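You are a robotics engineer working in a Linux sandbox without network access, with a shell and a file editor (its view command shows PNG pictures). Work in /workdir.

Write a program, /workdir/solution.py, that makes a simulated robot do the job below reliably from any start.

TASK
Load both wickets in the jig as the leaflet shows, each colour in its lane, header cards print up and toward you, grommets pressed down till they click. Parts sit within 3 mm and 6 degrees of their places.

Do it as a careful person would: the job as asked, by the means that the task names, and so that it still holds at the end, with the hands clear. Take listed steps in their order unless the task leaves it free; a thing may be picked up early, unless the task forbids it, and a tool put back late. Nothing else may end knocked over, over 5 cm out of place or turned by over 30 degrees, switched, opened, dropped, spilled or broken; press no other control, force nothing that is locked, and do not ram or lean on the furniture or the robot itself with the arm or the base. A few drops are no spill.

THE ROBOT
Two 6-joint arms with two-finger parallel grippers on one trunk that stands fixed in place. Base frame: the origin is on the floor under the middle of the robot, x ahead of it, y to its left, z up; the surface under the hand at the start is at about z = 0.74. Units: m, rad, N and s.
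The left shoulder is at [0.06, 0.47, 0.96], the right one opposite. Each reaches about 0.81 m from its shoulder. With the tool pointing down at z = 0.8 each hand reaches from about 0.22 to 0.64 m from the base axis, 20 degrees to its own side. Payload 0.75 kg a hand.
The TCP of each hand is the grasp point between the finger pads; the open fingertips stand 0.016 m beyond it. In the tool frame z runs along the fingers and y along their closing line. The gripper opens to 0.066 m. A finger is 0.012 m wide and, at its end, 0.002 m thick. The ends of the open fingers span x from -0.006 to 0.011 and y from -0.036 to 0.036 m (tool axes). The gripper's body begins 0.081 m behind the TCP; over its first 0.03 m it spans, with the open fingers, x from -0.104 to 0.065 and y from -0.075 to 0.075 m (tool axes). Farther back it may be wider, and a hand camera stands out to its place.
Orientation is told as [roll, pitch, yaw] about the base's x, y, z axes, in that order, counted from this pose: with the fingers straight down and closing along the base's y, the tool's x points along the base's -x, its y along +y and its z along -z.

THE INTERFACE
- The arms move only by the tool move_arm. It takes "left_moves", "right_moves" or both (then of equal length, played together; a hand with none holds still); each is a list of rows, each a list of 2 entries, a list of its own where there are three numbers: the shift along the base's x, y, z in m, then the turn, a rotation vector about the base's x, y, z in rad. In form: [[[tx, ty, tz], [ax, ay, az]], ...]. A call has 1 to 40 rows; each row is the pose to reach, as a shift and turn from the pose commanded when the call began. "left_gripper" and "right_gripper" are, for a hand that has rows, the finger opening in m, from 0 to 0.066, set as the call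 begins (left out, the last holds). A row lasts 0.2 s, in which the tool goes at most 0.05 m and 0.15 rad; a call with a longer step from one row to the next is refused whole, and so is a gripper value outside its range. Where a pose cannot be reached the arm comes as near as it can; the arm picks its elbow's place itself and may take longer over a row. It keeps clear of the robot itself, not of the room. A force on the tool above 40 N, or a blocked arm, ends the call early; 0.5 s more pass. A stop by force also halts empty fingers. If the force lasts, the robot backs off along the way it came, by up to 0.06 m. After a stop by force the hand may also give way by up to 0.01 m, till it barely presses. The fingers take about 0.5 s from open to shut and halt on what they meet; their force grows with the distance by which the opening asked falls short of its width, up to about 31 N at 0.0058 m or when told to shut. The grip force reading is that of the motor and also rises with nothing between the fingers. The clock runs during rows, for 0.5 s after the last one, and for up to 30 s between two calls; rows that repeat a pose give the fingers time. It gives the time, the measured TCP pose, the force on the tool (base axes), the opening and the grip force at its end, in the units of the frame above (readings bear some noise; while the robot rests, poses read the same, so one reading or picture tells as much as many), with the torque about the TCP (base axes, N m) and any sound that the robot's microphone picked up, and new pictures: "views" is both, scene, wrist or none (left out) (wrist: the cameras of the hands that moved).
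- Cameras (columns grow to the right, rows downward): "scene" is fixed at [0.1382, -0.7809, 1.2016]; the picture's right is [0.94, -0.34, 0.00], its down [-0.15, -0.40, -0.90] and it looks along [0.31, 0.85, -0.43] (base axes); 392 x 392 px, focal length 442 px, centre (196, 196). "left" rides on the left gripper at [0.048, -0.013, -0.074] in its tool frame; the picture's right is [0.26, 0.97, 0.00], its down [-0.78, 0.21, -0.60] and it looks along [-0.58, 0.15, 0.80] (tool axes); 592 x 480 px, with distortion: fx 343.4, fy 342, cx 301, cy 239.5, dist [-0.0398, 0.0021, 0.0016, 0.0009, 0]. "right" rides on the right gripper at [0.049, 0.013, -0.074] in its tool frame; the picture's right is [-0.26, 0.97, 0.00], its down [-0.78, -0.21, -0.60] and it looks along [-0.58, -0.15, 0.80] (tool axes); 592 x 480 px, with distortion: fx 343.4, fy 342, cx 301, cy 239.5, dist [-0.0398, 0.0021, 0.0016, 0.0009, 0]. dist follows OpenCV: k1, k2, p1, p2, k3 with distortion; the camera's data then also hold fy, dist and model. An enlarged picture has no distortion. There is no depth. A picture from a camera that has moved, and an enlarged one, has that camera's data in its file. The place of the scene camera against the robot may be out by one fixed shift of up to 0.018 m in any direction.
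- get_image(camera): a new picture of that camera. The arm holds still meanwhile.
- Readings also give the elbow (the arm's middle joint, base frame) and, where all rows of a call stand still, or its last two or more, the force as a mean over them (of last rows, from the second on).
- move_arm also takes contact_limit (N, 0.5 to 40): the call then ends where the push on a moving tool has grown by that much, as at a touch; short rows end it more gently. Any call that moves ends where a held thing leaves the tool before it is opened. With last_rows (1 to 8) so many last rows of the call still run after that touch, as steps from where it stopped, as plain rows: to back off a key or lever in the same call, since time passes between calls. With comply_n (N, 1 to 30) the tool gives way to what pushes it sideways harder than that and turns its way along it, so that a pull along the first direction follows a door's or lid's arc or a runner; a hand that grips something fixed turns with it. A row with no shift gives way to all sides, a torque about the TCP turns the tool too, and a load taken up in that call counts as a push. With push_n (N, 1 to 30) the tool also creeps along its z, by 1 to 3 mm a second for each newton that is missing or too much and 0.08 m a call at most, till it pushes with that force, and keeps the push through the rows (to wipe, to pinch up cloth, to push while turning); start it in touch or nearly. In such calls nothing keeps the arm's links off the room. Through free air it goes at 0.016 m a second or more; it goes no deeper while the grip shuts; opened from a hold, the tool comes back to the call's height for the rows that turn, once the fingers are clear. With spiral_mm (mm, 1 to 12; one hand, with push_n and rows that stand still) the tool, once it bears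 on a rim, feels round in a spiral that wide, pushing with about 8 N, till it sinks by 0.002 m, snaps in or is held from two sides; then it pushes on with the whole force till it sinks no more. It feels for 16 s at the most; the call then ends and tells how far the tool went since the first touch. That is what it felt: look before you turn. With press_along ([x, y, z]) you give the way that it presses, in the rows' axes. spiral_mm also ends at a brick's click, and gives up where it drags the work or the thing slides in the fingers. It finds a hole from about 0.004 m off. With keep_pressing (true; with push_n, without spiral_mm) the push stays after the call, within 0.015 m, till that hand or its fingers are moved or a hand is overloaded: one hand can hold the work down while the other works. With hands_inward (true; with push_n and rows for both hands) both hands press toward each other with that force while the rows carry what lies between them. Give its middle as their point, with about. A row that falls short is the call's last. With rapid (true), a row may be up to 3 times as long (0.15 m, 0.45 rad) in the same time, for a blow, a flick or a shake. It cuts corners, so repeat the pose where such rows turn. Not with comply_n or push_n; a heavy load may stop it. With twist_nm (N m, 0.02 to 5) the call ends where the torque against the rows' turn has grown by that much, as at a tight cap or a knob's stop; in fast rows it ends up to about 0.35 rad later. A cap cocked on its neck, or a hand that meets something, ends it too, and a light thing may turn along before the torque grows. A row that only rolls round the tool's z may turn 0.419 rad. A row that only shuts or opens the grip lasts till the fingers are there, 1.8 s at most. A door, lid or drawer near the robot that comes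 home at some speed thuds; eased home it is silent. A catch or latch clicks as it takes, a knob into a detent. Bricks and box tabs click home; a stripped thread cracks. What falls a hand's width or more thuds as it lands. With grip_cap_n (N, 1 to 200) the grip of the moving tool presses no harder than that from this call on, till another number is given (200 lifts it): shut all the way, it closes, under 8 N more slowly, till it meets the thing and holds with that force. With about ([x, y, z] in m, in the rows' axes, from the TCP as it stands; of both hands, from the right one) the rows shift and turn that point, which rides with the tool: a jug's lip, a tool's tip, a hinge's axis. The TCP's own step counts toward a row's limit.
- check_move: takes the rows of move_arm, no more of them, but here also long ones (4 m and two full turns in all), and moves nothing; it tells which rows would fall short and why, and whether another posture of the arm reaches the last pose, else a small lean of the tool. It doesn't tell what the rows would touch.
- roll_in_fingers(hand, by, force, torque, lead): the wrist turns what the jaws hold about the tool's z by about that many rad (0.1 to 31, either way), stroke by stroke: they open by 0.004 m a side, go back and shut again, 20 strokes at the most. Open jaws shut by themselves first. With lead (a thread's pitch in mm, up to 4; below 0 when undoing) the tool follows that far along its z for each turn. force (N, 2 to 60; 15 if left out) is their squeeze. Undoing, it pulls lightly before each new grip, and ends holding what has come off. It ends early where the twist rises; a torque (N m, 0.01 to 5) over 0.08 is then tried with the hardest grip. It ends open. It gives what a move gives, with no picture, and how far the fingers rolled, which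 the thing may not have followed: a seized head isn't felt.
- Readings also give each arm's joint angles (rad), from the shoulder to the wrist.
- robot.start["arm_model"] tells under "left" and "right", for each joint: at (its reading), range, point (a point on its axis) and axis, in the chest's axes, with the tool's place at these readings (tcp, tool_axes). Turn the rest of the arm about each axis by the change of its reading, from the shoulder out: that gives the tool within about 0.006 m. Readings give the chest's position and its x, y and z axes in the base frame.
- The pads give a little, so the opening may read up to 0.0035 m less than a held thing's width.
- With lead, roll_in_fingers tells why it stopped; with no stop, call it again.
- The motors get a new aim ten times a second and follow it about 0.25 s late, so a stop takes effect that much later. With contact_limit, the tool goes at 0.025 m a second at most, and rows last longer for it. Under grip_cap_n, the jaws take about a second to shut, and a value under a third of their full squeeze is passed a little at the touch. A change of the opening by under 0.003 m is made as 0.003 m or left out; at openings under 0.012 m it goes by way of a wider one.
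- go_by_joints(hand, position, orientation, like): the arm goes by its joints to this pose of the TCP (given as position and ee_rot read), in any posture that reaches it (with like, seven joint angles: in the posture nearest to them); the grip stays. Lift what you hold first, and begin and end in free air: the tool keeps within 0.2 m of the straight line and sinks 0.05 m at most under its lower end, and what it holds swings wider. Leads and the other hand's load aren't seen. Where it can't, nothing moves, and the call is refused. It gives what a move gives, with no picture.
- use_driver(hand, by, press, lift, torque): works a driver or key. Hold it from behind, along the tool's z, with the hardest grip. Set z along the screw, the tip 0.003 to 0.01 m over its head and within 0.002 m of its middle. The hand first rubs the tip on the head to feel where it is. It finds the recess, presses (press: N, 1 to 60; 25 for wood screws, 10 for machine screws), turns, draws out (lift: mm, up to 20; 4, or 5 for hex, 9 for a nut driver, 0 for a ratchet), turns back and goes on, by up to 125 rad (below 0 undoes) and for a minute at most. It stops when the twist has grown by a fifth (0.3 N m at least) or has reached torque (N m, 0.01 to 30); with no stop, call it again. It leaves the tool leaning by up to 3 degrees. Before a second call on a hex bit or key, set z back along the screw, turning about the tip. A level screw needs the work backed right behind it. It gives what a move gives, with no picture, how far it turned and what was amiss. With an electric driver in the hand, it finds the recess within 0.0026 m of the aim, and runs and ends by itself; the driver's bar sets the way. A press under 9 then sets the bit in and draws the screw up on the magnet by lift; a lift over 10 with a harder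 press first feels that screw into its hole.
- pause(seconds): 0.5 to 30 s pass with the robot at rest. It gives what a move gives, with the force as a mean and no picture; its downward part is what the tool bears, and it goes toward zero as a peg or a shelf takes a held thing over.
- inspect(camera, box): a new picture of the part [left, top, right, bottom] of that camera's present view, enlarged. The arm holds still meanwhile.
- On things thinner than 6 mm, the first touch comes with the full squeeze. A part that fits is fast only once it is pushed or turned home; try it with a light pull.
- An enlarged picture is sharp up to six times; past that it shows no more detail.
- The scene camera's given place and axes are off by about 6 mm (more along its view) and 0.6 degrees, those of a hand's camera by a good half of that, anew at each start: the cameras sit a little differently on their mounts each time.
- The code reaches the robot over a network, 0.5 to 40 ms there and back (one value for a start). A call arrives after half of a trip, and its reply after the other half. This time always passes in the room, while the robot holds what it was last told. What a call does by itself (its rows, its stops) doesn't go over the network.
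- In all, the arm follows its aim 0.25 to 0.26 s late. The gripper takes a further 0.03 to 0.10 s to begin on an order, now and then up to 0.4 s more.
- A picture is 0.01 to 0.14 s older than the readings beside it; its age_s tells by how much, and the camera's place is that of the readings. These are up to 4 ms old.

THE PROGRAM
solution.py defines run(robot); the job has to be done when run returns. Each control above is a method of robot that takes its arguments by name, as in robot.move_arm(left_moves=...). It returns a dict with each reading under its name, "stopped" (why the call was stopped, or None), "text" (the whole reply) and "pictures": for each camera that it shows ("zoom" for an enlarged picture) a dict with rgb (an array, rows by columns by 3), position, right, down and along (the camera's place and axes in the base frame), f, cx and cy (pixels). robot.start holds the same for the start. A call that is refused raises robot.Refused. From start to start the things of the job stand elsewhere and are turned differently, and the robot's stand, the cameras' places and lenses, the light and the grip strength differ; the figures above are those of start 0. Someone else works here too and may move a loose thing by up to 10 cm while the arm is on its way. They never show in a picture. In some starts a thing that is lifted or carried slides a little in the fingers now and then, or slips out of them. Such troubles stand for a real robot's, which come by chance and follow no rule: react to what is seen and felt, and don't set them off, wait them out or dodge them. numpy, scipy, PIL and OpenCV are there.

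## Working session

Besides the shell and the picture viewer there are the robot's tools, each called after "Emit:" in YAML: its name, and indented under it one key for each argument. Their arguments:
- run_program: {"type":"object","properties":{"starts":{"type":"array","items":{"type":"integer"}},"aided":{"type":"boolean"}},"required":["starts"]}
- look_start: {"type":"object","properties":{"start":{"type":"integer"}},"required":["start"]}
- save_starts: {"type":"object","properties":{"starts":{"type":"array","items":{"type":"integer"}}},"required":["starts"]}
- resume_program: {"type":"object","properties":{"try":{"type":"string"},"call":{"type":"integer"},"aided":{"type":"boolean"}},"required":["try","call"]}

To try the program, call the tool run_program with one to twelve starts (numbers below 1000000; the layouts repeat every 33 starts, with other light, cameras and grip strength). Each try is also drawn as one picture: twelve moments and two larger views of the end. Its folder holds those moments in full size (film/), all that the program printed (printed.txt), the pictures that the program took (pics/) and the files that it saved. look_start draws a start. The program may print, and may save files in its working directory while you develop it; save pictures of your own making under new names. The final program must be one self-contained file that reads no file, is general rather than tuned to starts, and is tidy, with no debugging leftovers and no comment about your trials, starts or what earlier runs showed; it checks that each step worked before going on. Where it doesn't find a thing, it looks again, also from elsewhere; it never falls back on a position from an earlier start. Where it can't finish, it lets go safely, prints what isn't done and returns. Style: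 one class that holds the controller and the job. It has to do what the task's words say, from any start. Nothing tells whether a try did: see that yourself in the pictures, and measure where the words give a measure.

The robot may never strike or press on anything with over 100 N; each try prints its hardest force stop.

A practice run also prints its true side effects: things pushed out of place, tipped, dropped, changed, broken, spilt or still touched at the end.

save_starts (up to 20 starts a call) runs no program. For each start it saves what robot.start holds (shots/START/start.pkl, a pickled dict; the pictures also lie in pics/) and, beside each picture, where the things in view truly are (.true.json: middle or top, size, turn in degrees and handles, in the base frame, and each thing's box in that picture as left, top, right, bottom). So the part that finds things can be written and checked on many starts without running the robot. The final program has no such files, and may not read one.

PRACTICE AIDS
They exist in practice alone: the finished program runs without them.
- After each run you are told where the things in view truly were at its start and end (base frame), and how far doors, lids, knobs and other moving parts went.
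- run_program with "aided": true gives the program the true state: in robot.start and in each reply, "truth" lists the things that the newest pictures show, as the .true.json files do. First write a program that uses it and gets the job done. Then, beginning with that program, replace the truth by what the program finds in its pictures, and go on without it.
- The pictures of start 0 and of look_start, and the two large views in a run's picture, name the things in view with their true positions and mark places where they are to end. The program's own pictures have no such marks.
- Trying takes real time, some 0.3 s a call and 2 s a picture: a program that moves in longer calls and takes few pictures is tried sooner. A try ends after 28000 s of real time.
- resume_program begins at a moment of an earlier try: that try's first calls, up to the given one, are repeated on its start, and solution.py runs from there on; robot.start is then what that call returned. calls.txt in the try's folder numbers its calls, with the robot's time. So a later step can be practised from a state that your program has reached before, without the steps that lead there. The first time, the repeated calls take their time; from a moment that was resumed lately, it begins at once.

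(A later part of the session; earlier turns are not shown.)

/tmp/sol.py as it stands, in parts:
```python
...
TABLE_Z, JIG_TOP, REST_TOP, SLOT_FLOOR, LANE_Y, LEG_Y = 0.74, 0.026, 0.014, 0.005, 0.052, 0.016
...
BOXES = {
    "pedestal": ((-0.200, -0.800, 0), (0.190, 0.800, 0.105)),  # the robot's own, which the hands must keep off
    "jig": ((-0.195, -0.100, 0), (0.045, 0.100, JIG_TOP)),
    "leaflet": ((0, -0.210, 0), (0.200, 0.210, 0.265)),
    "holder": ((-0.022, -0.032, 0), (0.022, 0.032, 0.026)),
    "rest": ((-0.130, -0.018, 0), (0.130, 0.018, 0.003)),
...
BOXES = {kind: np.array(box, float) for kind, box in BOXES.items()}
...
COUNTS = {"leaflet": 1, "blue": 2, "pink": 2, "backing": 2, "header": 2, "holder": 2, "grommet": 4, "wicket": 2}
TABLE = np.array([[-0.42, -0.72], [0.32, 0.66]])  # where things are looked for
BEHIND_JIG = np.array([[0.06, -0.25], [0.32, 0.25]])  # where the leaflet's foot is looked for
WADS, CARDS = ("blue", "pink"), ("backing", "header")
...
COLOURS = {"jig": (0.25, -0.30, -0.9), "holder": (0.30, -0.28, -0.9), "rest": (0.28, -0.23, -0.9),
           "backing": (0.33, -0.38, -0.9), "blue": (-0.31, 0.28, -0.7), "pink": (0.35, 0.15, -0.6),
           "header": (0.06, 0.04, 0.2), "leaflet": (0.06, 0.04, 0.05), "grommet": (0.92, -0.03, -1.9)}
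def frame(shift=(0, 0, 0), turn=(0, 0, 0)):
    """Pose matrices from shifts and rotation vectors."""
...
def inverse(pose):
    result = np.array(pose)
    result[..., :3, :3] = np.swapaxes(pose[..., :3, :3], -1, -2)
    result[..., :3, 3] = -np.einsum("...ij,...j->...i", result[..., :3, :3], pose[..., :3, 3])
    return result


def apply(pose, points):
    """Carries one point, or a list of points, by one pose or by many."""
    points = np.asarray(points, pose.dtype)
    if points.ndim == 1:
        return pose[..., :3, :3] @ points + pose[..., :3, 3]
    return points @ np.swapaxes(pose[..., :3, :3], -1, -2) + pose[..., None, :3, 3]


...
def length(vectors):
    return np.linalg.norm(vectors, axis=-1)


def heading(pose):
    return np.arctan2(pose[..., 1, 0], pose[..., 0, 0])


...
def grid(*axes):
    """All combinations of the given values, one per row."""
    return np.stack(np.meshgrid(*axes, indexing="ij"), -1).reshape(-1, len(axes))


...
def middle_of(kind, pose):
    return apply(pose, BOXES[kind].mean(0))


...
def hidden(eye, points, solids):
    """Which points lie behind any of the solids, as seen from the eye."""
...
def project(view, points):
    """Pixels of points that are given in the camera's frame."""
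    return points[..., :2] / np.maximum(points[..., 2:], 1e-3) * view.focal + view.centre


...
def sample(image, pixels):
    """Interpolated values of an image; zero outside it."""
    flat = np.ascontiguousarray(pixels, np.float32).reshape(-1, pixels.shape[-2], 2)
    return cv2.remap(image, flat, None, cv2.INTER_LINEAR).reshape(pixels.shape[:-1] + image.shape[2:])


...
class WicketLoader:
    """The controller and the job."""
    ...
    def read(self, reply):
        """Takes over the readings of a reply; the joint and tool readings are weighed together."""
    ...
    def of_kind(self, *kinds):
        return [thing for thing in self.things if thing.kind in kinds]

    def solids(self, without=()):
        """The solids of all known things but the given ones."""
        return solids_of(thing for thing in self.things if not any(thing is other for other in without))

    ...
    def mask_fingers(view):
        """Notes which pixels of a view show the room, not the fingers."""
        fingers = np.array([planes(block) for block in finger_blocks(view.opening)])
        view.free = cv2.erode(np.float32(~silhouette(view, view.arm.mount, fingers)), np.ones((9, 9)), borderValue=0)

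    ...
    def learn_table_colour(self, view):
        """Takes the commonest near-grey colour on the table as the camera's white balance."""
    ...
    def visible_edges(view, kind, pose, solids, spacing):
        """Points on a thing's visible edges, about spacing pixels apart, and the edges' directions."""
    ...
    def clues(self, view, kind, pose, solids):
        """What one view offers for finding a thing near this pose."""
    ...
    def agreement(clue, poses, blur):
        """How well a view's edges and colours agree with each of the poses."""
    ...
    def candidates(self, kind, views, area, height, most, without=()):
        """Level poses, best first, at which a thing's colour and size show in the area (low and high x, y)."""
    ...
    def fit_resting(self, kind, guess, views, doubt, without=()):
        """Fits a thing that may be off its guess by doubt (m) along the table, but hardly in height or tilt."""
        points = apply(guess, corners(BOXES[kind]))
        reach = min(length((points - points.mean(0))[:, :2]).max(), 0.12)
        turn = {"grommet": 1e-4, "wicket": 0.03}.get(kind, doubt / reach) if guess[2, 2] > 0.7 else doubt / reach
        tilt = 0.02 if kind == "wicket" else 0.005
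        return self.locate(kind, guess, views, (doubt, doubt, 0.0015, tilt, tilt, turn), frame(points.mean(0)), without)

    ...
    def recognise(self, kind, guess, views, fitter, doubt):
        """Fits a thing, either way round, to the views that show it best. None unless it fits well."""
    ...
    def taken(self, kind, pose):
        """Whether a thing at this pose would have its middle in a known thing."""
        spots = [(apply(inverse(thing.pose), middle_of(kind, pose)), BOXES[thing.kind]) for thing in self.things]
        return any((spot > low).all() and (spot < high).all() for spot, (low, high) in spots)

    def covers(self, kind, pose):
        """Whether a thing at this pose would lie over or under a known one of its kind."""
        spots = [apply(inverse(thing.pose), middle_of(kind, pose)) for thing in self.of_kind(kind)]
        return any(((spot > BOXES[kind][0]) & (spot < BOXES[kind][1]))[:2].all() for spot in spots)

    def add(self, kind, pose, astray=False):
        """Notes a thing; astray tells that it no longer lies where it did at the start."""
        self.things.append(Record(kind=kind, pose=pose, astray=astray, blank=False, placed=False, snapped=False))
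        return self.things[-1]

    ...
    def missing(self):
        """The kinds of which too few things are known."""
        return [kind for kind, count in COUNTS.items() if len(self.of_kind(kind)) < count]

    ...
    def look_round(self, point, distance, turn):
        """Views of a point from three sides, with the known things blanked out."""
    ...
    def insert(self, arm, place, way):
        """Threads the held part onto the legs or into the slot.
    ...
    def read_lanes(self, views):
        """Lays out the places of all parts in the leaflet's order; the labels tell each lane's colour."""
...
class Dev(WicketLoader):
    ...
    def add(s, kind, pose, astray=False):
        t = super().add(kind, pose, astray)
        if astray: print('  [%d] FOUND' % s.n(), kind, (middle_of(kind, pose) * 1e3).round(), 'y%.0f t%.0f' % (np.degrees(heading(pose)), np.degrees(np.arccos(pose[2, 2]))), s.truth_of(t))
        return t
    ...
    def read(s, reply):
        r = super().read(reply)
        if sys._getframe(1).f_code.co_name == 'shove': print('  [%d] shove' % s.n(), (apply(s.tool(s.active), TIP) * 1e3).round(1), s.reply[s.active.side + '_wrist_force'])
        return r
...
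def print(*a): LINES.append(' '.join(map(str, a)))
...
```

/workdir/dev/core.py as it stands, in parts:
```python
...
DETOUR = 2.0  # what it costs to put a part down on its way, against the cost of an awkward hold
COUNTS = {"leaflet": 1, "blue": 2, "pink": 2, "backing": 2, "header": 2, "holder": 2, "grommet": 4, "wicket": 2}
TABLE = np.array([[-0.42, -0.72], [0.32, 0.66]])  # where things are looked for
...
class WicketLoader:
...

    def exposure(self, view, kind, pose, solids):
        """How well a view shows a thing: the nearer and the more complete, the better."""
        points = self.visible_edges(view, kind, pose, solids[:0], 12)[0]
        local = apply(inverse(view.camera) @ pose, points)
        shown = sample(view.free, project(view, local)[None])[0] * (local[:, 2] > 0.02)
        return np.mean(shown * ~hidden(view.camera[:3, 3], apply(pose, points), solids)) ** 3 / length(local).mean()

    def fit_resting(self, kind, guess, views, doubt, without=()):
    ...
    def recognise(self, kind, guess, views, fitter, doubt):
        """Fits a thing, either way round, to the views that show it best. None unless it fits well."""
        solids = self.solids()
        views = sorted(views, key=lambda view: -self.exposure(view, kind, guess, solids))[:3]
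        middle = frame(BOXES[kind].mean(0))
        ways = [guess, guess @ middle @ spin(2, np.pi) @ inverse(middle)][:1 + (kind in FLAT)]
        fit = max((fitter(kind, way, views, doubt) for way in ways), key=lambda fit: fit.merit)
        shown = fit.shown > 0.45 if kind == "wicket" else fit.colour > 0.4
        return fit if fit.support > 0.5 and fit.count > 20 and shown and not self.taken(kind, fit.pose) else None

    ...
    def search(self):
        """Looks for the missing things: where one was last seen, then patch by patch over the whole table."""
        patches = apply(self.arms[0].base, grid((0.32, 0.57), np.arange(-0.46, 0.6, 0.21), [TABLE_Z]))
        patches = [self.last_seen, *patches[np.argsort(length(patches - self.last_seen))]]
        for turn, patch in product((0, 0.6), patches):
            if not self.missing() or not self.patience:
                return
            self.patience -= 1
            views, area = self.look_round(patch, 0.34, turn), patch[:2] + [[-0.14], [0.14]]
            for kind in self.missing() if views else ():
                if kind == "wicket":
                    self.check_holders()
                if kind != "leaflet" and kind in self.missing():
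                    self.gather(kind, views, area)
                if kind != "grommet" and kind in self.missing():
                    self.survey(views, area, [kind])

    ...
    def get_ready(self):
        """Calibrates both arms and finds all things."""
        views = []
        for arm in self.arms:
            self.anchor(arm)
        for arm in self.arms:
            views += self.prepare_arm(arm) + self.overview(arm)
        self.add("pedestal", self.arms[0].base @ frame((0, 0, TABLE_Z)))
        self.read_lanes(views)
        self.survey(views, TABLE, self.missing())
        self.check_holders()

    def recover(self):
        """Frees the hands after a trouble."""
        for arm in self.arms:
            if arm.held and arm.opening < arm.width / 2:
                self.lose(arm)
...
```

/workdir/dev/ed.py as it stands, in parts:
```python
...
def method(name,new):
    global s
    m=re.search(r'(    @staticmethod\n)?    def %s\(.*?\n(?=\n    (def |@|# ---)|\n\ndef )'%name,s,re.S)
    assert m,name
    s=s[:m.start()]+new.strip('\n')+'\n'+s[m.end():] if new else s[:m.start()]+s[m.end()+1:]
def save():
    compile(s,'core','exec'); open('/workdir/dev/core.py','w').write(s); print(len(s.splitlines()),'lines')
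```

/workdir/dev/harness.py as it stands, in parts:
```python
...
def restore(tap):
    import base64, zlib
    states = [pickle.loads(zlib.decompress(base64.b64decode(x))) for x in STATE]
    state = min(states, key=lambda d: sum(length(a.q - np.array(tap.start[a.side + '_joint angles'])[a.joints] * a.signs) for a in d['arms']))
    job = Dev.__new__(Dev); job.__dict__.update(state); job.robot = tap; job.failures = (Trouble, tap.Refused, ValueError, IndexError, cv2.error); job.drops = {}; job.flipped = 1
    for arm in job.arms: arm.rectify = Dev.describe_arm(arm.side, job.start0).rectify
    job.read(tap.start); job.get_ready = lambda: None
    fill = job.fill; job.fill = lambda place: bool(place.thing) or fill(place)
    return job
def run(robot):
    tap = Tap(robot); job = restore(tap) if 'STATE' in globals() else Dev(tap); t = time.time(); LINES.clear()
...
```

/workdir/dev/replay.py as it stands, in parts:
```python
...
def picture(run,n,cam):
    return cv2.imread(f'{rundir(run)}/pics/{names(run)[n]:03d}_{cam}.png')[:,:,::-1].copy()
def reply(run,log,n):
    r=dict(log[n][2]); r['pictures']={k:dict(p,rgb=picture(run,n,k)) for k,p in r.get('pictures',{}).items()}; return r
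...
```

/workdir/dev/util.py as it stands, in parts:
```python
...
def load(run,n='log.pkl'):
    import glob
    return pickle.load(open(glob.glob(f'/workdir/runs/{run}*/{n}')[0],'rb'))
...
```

View /workdir/dev/t.png

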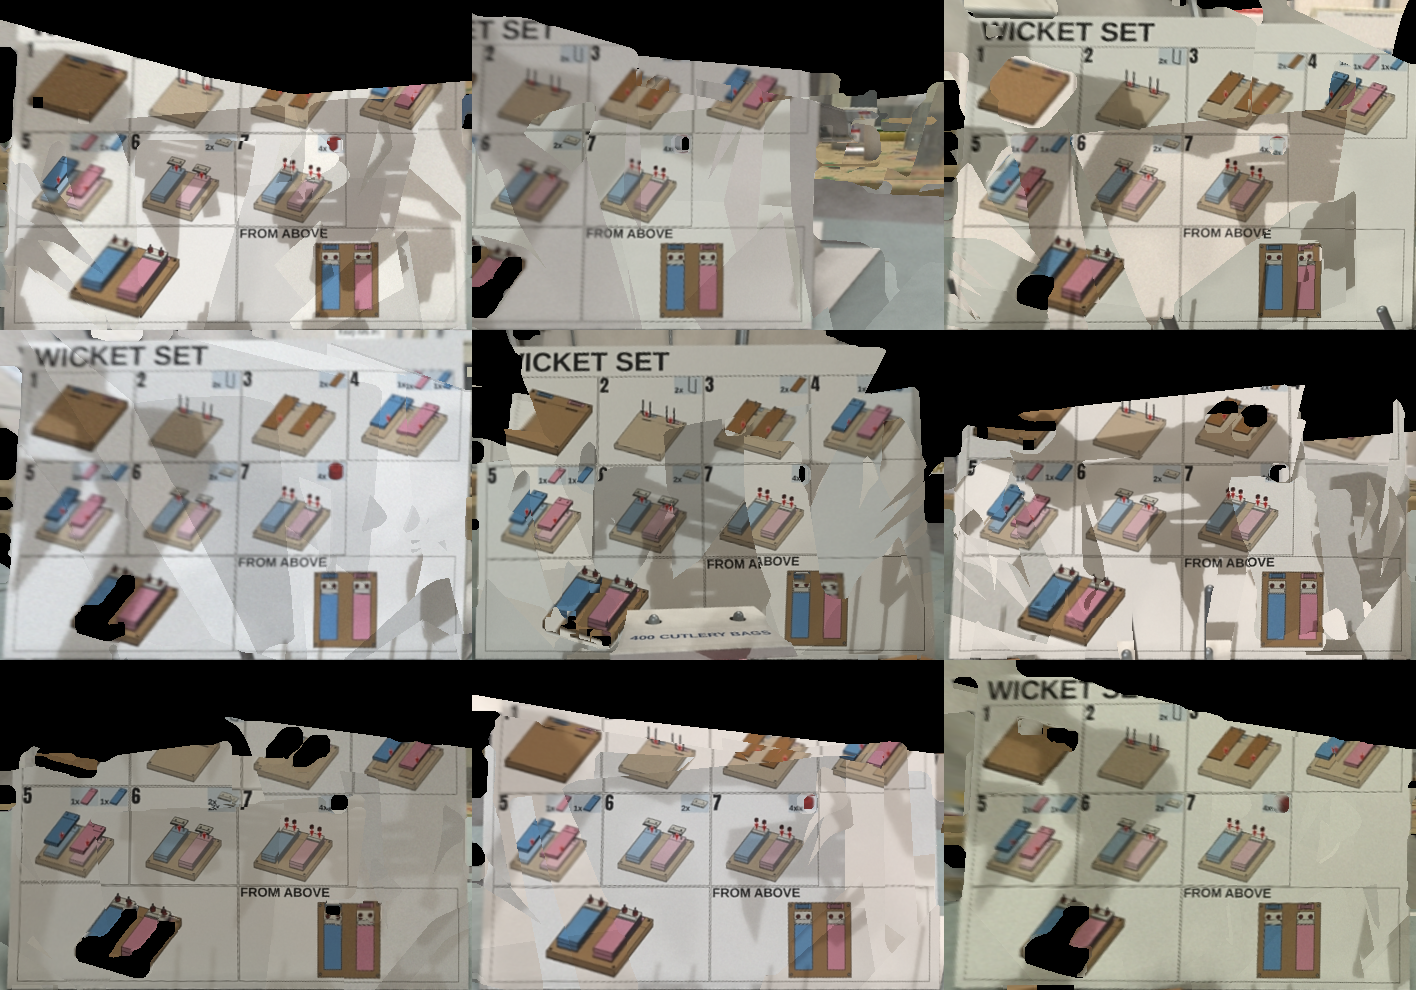

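```bash
cd /workdir && cat > dev/t21.py <<'E'
import sys,glob,pickle,numpy as np,json
sys.path.insert(0,'/workdir/dev'); import core as m
J=json.load(open('/workdir/dev/jigs.json')); J.update({'3':(.48,.15),'4':(.48,-.1)})
for d in sorted(glob.glob('/workdir/runs/03[456]_*')):
    P=pickle.load(open(d+'/log.pkl','rb')); s=int(d.split('start')[-1]); o=np.array([*J[str(s)],.74])
    T=[t for l in P['log'] for t in (l[2].get('truth') or []) if 'leaflet' in t['name']]
    F=[f for f in P['fits'] if f['kind']=='leaflet']; e=lambda p:'(%.0f %.0f y%.0f)'%(*((m.middle_of('leaflet',p)+o-T[0]['centre'])[:2]*1e3),np.degrees(m.heading(p))-T[0]['yaw']-90)
    ch=[t['pose'] for t in P['extra'][0]['things'] if t['kind']=='leaflet'] if P.get('extra') else []
    print(d[-11:],'chosen',*map(e,ch),'| fits',*['%s s%.2f'%(e(f['pose']),f['support']) for f in F])
E
python dev/t21.py
```

```text
034_start10 chosen (6 -82 y-0) | fits (6 -82 y-0) s0.59 (8 -151 y-0) s0.54
034_start11 chosen (6 -1 y0) | fits (6 -1 y0) s0.75
034_start12 chosen (3 -1 y-0) | fits (13 80 y-0) s0.65 (12 81 y-0) s0.66 (3 -1 y-0) s0.86
034_start13 chosen (4 -1 y-0) | fits (4 -1 y-0) s0.82 (4 -1 y-0) s0.83
/034_start2 chosen (7 0 y-0) | fits (7 0 y-0) s0.90 (7 0 y-0) s0.88 (7 -59 y0) s0.65
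/034_start5 chosen (6 -0 y-0) | fits (5 -1 y-0) s0.90 (7 83 y-0) s0.72 (6 -0 y-0) s0.93
/035_start0 chosen (6 0 y-0) | fits (6 0 y-0) s0.91 (6 139 y-0) s0.57
035_start10 chosen | fits (6 -81 y-0) s0.58 (9 -132 y0) s0.55 (4 -1 y-0) s0.88
035_start11 chosen (7 -1 y0) | fits (7 -1 y0) s0.72
035_start12 chosen (12 81 y-0) | fits (12 81 y-0) s0.67 (12 81 y-0) s0.66 (15 111 y-0) s0.66
035_start13 chosen | fits (4 -1 y-0) s0.82 (4 -1 y-0) s0.81
035_start14 chosen | fits (8 -1 y0) s0.71 (8 -1 y0) s0.71 (8 -1 y0) s0.71
035_start15 chosen (5 1 y-0) | fits (5 1 y-0) s0.81 (5 1 y-0) s0.79 (6 0 y-1) s0.72
035_start16 chosen | fits (7 -1 y0) s0.86 (-2 139 y-0) s0.66 (-2 82 y-0) s0.66
035_start17 chosen | fits (5 -114 y1) s0.68 (5 -114 y1) s0.68 (4 -96 y0) s0.58
035_start18 chosen (4 -2 y-1) | fits (4 -2 y-1) s0.87 (4 -2 y-1) s0.87
035_start19 chosen | fits (5 1 y-1) s0.90 (1 -40 y-0) s0.69 (-2 -114 y-0) s0.58
035_start20 chosen | fits (4 1 y-0) s0.88 (4 1 y-0) s0.89 (5 1 y-1) s0.78
036_start21 chosen (3 -1 y-0) | fits (4 -1 y-0) s0.75 (11 -0 y1) s0.67 (3 -1 y-0) s0.77
036_start22 chosen (7 0 y1) | fits (7 0 y1) s0.72 (7 0 y1) s0.71 (2 55 y0) s0.66
036_start23 chosen (4 -3 y0) | fits (4 -3 y0) s0.87 (12 80 y0) s0.64 (6 24 y0) s0.67
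036_start24 chosen (7 0 y-1) | fits (7 0 y-1) s0.77 (3 -37 y0) s0.71 (2 -65 y0) s0.77
036_start25 chosen (5 1 y-1) | fits (5 1 y-1) s0.83 (6 1 y-1) s0.80 (10 138 y-1) s0.66
036_start26 chosen (6 2 y-0) | fits (6 2 y-0) s0.80
036_start27 chosen (5 2 y-0) | fits (5 2 y-0) s0.88 (5 2 y-0) s0.86 (3 81 y0) s0.66
036_start28 chosen (18 -114 y-0) | fits (18 -114 y-0) s0.59 (22 -147 y-0) s0.55
036_start29 chosen (6 1 y2) | fits (6 1 y2) s0.75 (12 -210 y0) s0.59
036_start30 chosen (-15 79 y0) | fits (-15 79 y0) s0.77 (-29 135 y0) s0.71 (9 3 y1) s0.72
036_start31 chosen (7 1 y-1) | fits (7 1 y-1) s0.68
036_start32 chosen (6 1 y-0) | fits (8 1 y0) s0.80 (6 1 y-0) s0.89 (7 1 y0) s0.85
```

```bash
cd /workdir && cat > dev/t22.py <<'E'
import sys,glob,pickle,numpy as np,json,cv2,re
sys.path.insert(0,'/workdir/dev'); import core as m
from replay import picture,reply
from multiprocessing import Pool
J=json.load(open('/workdir/dev/jigs.json')); J.update({'3':(.48,.15),'4':(.48,-.1)})
def one(d):
    run=d.split('/')[-1]; P=pickle.load(open(d+'/log.pkl','rb')); s=int(d.split('start')[-1]); o=np.array([*J[str(s)],.74])
    job=m.WicketLoader(m.Record(start=reply(run,P['log'],0),Refused=KeyError)); job.add('jig',np.eye(4))
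    T=[t for l in P['log'] for t in (l[2].get('truth') or []) if 'leaflet' in t['name']]
    V={}
    for f in P['fits']:
        if f['kind']=='wicket': break
        for v in f['views']: V[v[:2]]=v
    views=[]
    for n,side,cam,focal,centre in V.values():
        arm=job.arms[side=='right']; im=cv2.remap(picture(run,n,side).astype('f4'),*arm.rectify,cv2.INTER_CUBIC,borderMode=cv2.BORDER_REPLICATE)
        w=m.Record(arm=arm,opening=.066,image=cv2.GaussianBlur(im,(0,0),.7),focal=focal,centre=centre,camera=cam,masked=False); job.mask_fingers(w); views.append(w)
    out=[]
    for f in [f for f in P['fits'] if f['kind']=='leaflet']:
        ds=np.arange(-.22,.22,.002); poses=f['pose']@m.frame(np.outer(ds,(0,1,0)))
        sc=sum(job.agreement(job.clues(v,'leaflet',f['pose'],job.solids()),poses,2) for v in views)
        e=(m.middle_of('leaflet',poses)+o-T[0]['centre'])[:,1]*1e3; k=sc.argmax()
        out.append('%.0f>%.0f(%.2f)'%(e[110],e[k],sc[abs(e)>30].max()/sc[abs(e)<15].max() if (abs(e)<15).any() else 9))
    return d[-11:],len(views),'rel y %.0f'%((T[0]['centre'][1]-o[1])*1e3),*out
with Pool(6) as p:
    for r in p.map(one,sorted(glob.glob('/workdir/runs/03[456]_*'))): print(*r)
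E
python dev/t22.py
```

```text
034_start10 30 rel y 128 -82>-0(0.79) -151>-1(0.80)
034_start11 29 rel y -2 -1>-1(0.78)
034_start12 30 rel y -76 80>-1(0.81) 81>-1(0.82) -1>-3(0.82)
034_start13 29 rel y -60 -1>-1(0.80) -1>-1(0.80)
/034_start2 28 rel y 53 0>0(0.71) 0>0(0.71) -59>1(0.75)
/034_start5 28 rel y -88 -1>-1(0.73) 83>1(0.79) -0>-0(0.73)
/035_start0 30 rel y 42 0>0(0.76) 139>1(0.75)
035_start10 30 rel y 128 -81>-1(0.79) -132>-0(0.79) -1>-1(0.76)
035_start11 29 rel y -2 -1>-1(0.78)
035_start12 32 rel y -76 81>-1(0.82) 81>-1(0.83) 111>-1(0.83)
035_start13 29 rel y -60 -1>-1(0.80) -1>-1(0.80)
035_start14 30 rel y 0 -1>-1(0.70) -1>-1(0.70) -1>-1(0.70)
035_start15 29 rel y 48 1>1(0.73) 1>1(0.73) 0>0(0.72)
035_start16 29 rel y 6 -1>-1(0.80) 139>1(0.80) 82>-0(0.83)
035_start17 29 rel y 88 -114>0(0.73) -114>0(0.73) -96>-0(0.73)
035_start18 28 rel y -76 -2>-2(0.73) -2>-2(0.73)
035_start19 29 rel y 101 1>1(0.72) -40>0(0.74) -114>0(0.77)
035_start20 27 rel y 54 1>1(0.78) 1>1(0.78) 1>1(0.77)
036_start21 30 rel y 12 -1>1(0.79) -0>-0(0.67) -1>-1(0.79)
036_start22 29 rel y 81 0>0(0.68) 0>0(0.69) 55>1(0.74)
036_start23 29 rel y -87 -3>-3(0.83) 80>-3(0.84) 24>-4(0.83)
036_start24 28 rel y 6 0>0(0.80) -37>-1(0.84) -65>-1(0.85)
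036_start25 28 rel y 53 1>1(0.86) 1>1(0.85) 138>-0(0.84)
036_start26 29 rel y 68 2>0(0.82)
036_start27 30 rel y -14 2>-0(0.77) 2>-0(0.78) 81>-1(0.79)
036_start28 29 rel y 127 -114>1(0.76) -147>0(0.77)
036_start29 29 rel y 97 1>1(0.68) -210>-0(0.64)
036_start30 30 rel y -95 79>2(0.72) 135>2(0.73) 3>3(0.66)
036_start31 28 rel y 32 1>1(0.70)
036_start32 30 rel y -24 1>1(0.74) 1>1(0.77) 1>1(0.76)
```

```bash
cd /workdir && python - <<'E'
import sys
sys.path.insert(0,'/workdir/dev'); from ed import *
rep('COUNTS = {"leaflet": 1, "blue": 2,','COUNTS = {"blue": 2,')
rep('''    def exposure(self, view, kind, pose, solids):
        """How well a view shows a thing: the nearer and the more complete, the better."""
        points = self.visible_edges(view, kind, pose, solids[:0], 12)[0]
        local = apply(inverse(view.camera) @ pose, points)
        shown = sample(view.free, project(view, local)[None])[0] * (local[:, 2] > 0.02)
        return np.mean(shown * ~hidden(view.camera[:3, 3], apply(pose, points), solids)) ** 3 / length(local).mean()
''','''    def best_views(self, kind, pose, views):
        """The three views that show a thing best: the nearer and the more complete, the better."""
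        def exposure(view):
            points = self.visible_edges(view, kind, pose, solids[:0], 12)[0]
            local = apply(inverse(view.camera) @ pose, points)
            shown = sample(view.free, project(view, local)[None])[0] * (local[:, 2] > 0.02)
            return np.mean(shown * ~hidden(view.camera[:3, 3], apply(pose, points), solids)) ** 3 / length(local).mean()

        solids = self.solids()
        return sorted(views, key=exposure, reverse=True)[:3]
''')
rep('''        solids = self.solids()
        views = sorted(views, key=lambda view: -self.exposure(view, kind, guess, solids))[:3]
        middle = frame(BOXES[kind].mean(0))
''','''        views, middle = self.best_views(kind, guess, views), frame(BOXES[kind].mean(0))
''')
method('survey','''    def find_leaflet(self, views):
        """Adds the leaflet if it shows: its foot gives its line, and its sides its place on that line."""
        kind, solids, fits = "leaflet", self.solids(), []
        for guess in self.candidates(kind, views, BEHIND_JIG, 0, 3):
            if abs(heading(guess)) < 0.6:
                pose = self.fit_resting(kind, guess, self.best_views(kind, guess, views), 0.012).pose
                poses = pose @ frame(grid([0], np.arange(-0.22, 0.22, 0.002), [0]))
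                scores = sum(self.agreement(self.clues(view, kind, pose, solids), poses, 2) for view in views)
                fit = self.recognise(kind, poses[scores.argmax()], views, self.fit_resting, 0.004)
                fits += [(scores.max(), fit.pose)] if fit else []
        if fits:
            self.add(kind, max(fits, key=lambda fit: fit[0])[1])

    def survey(self, views, area, kinds):
        """Adds the things of these kinds that lie level in the area, on the table or on a card rest."""
        for kind in filter(COLOURS.get, kinds):
            guesses = [guess for height in ((REST_TOP, 0) if kind in CARDS else (0,))
                       for guess in self.candidates(kind, views, area, height, COUNTS[kind] + 2) if not self.taken(kind, guess)]
            fits = [self.recognise(kind, guess, views, self.fit_resting, 0.004) for guess in guesses]
            for fit in sorted(filter(None, fits), key=lambda fit: -fit.merit):
                if kind in self.missing() and not self.covers(kind, fit.pose):
                    card = self.add(kind, fit.pose)
                    if kind == "backing" and card.pose[2, 3] > REST_TOP / 2 and len(self.of_kind("rest")) < 2:
                        self.add("rest", card.pose @ frame((-0.03, 0, -REST_TOP)))
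''')
rep('''                if kind != "leaflet" and kind in self.missing():
                    self.gather''','''                if kind in self.missing():
                    self.gather''')
rep('''        self.read_lanes(views)
        self.survey(views, TABLE, self.missing())
''','''        self.read_lanes(views)
        self.find_leaflet(views)
        for y in (0, 0.15, -0.15):
            if not self.of_kind("leaflet"):
                views += self.look_round(np.array([0.1, y, 0]), 0.4, 0)
                self.find_leaflet(views)
        self.survey(views, TABLE, self.missing())
''')
save()
s=open('dev/t22.py').read()
a=s.index("    out=[]"); b=s.index("    return d[-11:]")
s=s[:a]+"""    for arm in job.arms:
        arm.base=m.frame(-o); job.learn_table_colour([v for v in views if v.arm is arm][0])
    job.find_leaflet(views); out=['%.0f %.0f y%.0f'%(*((m.middle_of('leaflet',t.pose)+o-T[0]['centre'])[:2]*1e3),np.degrees(m.heading(t.pose))-T[0]['yaw']-90) for t in job.of_kind('leaflet')]
    return out
"""+s[s.index("with Pool"):].replace("print(*r)","print(r,end=' ')")
open('dev/t23.py','w').write(s)
E
python dev/t23.py
```

```text
1771 lines
['2 -1 y0'] ['7 -1 y1'] ['8 -1 y-0'] ['5 1 y-1'] ['5 1 y0'] ['6 -1 y-0'] ['6 0 y-0'] ['1 -1 y0'] ['8 -1 y1'] ['5 -2 y-0'] ['4 0 y-0'] ['5 -2 y-0'] ['5 0 y-0'] ['7 -0 y1'] ['3 -2 y-0'] ['4 -2 y-1'] ['3 -1 y-1'] ['4 2 y-0'] ['3 -1 y-1'] ['3 1 y2'] ['6 -1 y0'] ['6 0 y-1'] ['6 3 y-1'] ['7 0 y-0'] ['6 0 y-0'] ['6 0 y-0'] ['5 -1 y0'] ['5 1 y-0'] ['6 0 y-0'] ['7 1 y0'] 
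```

```bash
cd /workdir && awk 'length>120' dev/core.py | wc -l; awk 'length>128 {print NR": "$0}' dev/core.py; python -m pyflakes dev/core.py 2>&1 | head; for w in $(grep -oP "^\s*def \K\w+" dev/core.py) $(grep -oP "^[A-Z_, ]+(?= =)" dev/core.py | tr -d ,); do [ $(grep -c "\b$w\b" dev/core.py) -lt 2 ] && echo unused $w; done
```

```text
43
629:         view.free *= cv2.erode(np.float32(~silhouette(view, view.camera, solids_of(self.of_kind("leaflet")))), np.ones((15, 15)))
1077:         clues = [self.clues(view, kind, frame(view.camera[:3, 3] * (1, 1, 0) + (0.1, 0, 0)) @ seat, alike[:0]) for view in views]
1260:                 routes.append(Record(cost=costs[best[0]] + DETOUR, arm=giver, hold=first[best[0]].argmin(), spot=spots[chosen[0]]))
1274:         rank = sum(other.kind == place.kind and not other.thing and other.pose[1, 3] < place.pose[1, 3] for other in self.places)
1562:         for ahead, aside, turn in [(0, 0, 0), (0, 0, 0), *turned, (1, 0, 0), (-1, 0, 0), (0, 1, 0), (0, -1, 0), (2, 0, 0), (-2, 0, 0)]:
python3.13: No module named pyflakes
unused __init__
```

```bash
cd /workdir && awk 'length>120 && length<=128 {print NR": "$0}' dev/core.py
```

```text
184:     return np.array([planes(apply(thing.pose, block)) for thing in things for block in blocks(thing.kind)]).reshape(-1, 6, 4)
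211:         levels = -(spots[..., :2] @ solid[:, :2].T + solid[:, 3]) / np.where(up, np.maximum(solid[:, 2], 1e-9), solid[:, 2])
314:         self.failures = (Trouble, robot.Refused, ValueError, IndexError, cv2.error)  # the last ones: a failed fit or plan
454:             commands += [last + self.lead(last, arm.ways) + extra] * (not commands) + [q + self.lead(q, arm.ways) + extra]
472:         """Lifts or lowers the tool by the shoulder alone, so that the shoulder's friction can't throw it off sideways."""
614:         image = cv2.remap(picture["rgb"].astype(np.float32), *arm.rectify, cv2.INTER_CUBIC, borderMode=cv2.BORDER_REPLICATE)
704:             shifts += self.random.normal(size=shifts.shape) * spread * scatter * (np.arange(len(shifts)) % 20 > 0)[:, None]
705:         fits = [self.refine(kind, clues, pivot, seat, shift, spread, solids) for shift in (best[0], best[12], np.zeros(6))]
716:         if kind == "wicket" and not view.arm.held and (view.masked or pose[2, 2] < 0.7):  # dropped wire is known by being thin
741:         score = ((field[..., 0] * (dv * dv - du * du) - field[..., 1] * 2 * du * dv) / (du * du + dv * dv + 1e-9)).sum(1)
744:             colour = sample(cv2.GaussianBlur(clue.colour, (0, 0), blur / 2), project(clue.view, apply(poses, clue.face)))
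754:             found = [self.edge_offsets(clue, moved @ seat, *edge, moved[:3, 3], reach) for clue, edge in zip(clues, edges)]
760:                 step = np.linalg.solve(weighted @ slopes + np.diag(spread ** -2), weighted @ offsets - shift / spread ** 2)
935:         for x, y, distance, yaw, lean in ((-0.06, 0, 0.30, -30, -10), (-0.04, 0, 0.26, -70, 0), (-0.03, 0.03, 0.24, -20, 20),
936:                                           (-0.02, 0.02, 0.22, 25, 0), (-0.06, 0.03, 0.27, 70, -15), (-0.05, 0, 0.26, 140, -35),
938:                                           (-0.05, 0, 0.32, 10, 10), (-0.05, 0, 0.30, -50, -20), (-0.05, 0.05, 0.28, 45, -20)):
939:             view = self.look_at(arm, (x, y * arm.outward, JIG_TOP), distance, np.radians(yaw) * arm.outward, np.radians(lean))
954:         views = [self.look_at(arm, apply(arm.base, (x, y * arm.outward + 0.03, TABLE_Z)), 0.38, turn, -0.35) for x, y in spots]
1041:                        for guess in self.candidates(kind, views, area, height, COUNTS[kind] + 2) if not self.taken(kind, guess)]
1084:         spots = self.random.uniform([*area[0], -np.pi], [*area[1], np.pi], (15000 + int(6e5 * np.ptp(area, axis=0).prod()), 3))
1111:         views = [self.look_at(arm, point, distance, yaw + turn, lean) for yaw, lean in ((-0.8, -0.3), (0, -0.55), (0.8, -0.3))]
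1166:             rows = grid(middle + np.array(along), [0], [0.004 if kind in WADS else -0.002], [0, np.pi], leans, [0.056], [0])
1172:         poses = frame(rows[:, :3]) @ spin(2, yaws) @ spin(1, -leans) @ DOWN @ frame((0, 0, 0.002 * (kind == "wicket")) - TIP)
1189:             gaps[widths == width] = self.clearance(poses[widths == width], self.hand_spheres(self.gape(width)), solids, floor)
1200:         costs = 0.02 / (abs(room) + 0.02) + 0.05 * q[..., 5] ** 2 + 0.4 / q[..., 2] ** 4 + care * (leans ** 2 + 6 * leans ** 4)
1219:         return Record(cost=np.min(costs), arm=self.arms[arm], thing=thing, hold=holds.poses[hold], width=holds.widths[hold])
1222:         """Free places on the table or the jig at which a part can be put down so, and the costs of their crampedness."""
1257:                     costs = first.min(1) + second.min(1) + cramped[chosen] + length(spots[chosen, :3, 3] - thing.pose[:3, 3])
1283:         return routes[np.argmin([min(route.cost, 30) + cost - 50 * route.thing.astray for route, cost in zip(routes, costs)])]
1290:             if self.grasp_for(thing, holds, np.concatenate([now, later])).cost > self.grasp_for(thing, holds, now).cost + 0.5:
1378:         """The level shift, clear of the fixed solids, after which a part is best taken; else the one most into the open."""
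1384:                                     for share in (0, 0.2, 0.5, 0.8, 1.1)]) for solids in (fixed, self.solids(without=[thing])))
1387:         costs = np.minimum(costs, 50 - 3 * np.minimum(gaps[-1], 0.03) - length(shifts) - self.random.random(len(shifts)) / 50)
1417:             if self.clearance(grommet.pose[None], self.part_spheres("grommet", np.eye(4)), solids_of([thing]), floor=-1) < 0:
1532:             fit = self.locate("jig", np.eye(4), [view], (0.001, 0.001, 0.0007, 0.002, 0.002, 0.003), mouth, self.of_kind("jig"))
1613:             spots = LABEL[0] + (0, y, 0) + grid(np.linspace(0.1, 0.9, 5), np.linspace(0.1, 0.9, 9), [0]) * (LABEL[1] - LABEL[0])
1623:                 self.places.append(Record(kind=kind, lane=lane, pose=frame((0, lane.y + leg, height)), thing=None, tries=0))
1689:         costs = np.array([pick + self.strain(arm, kind, spots, holds, solids, 0.2, 1.3) for arm, pick in zip(self.arms, picks)])
```

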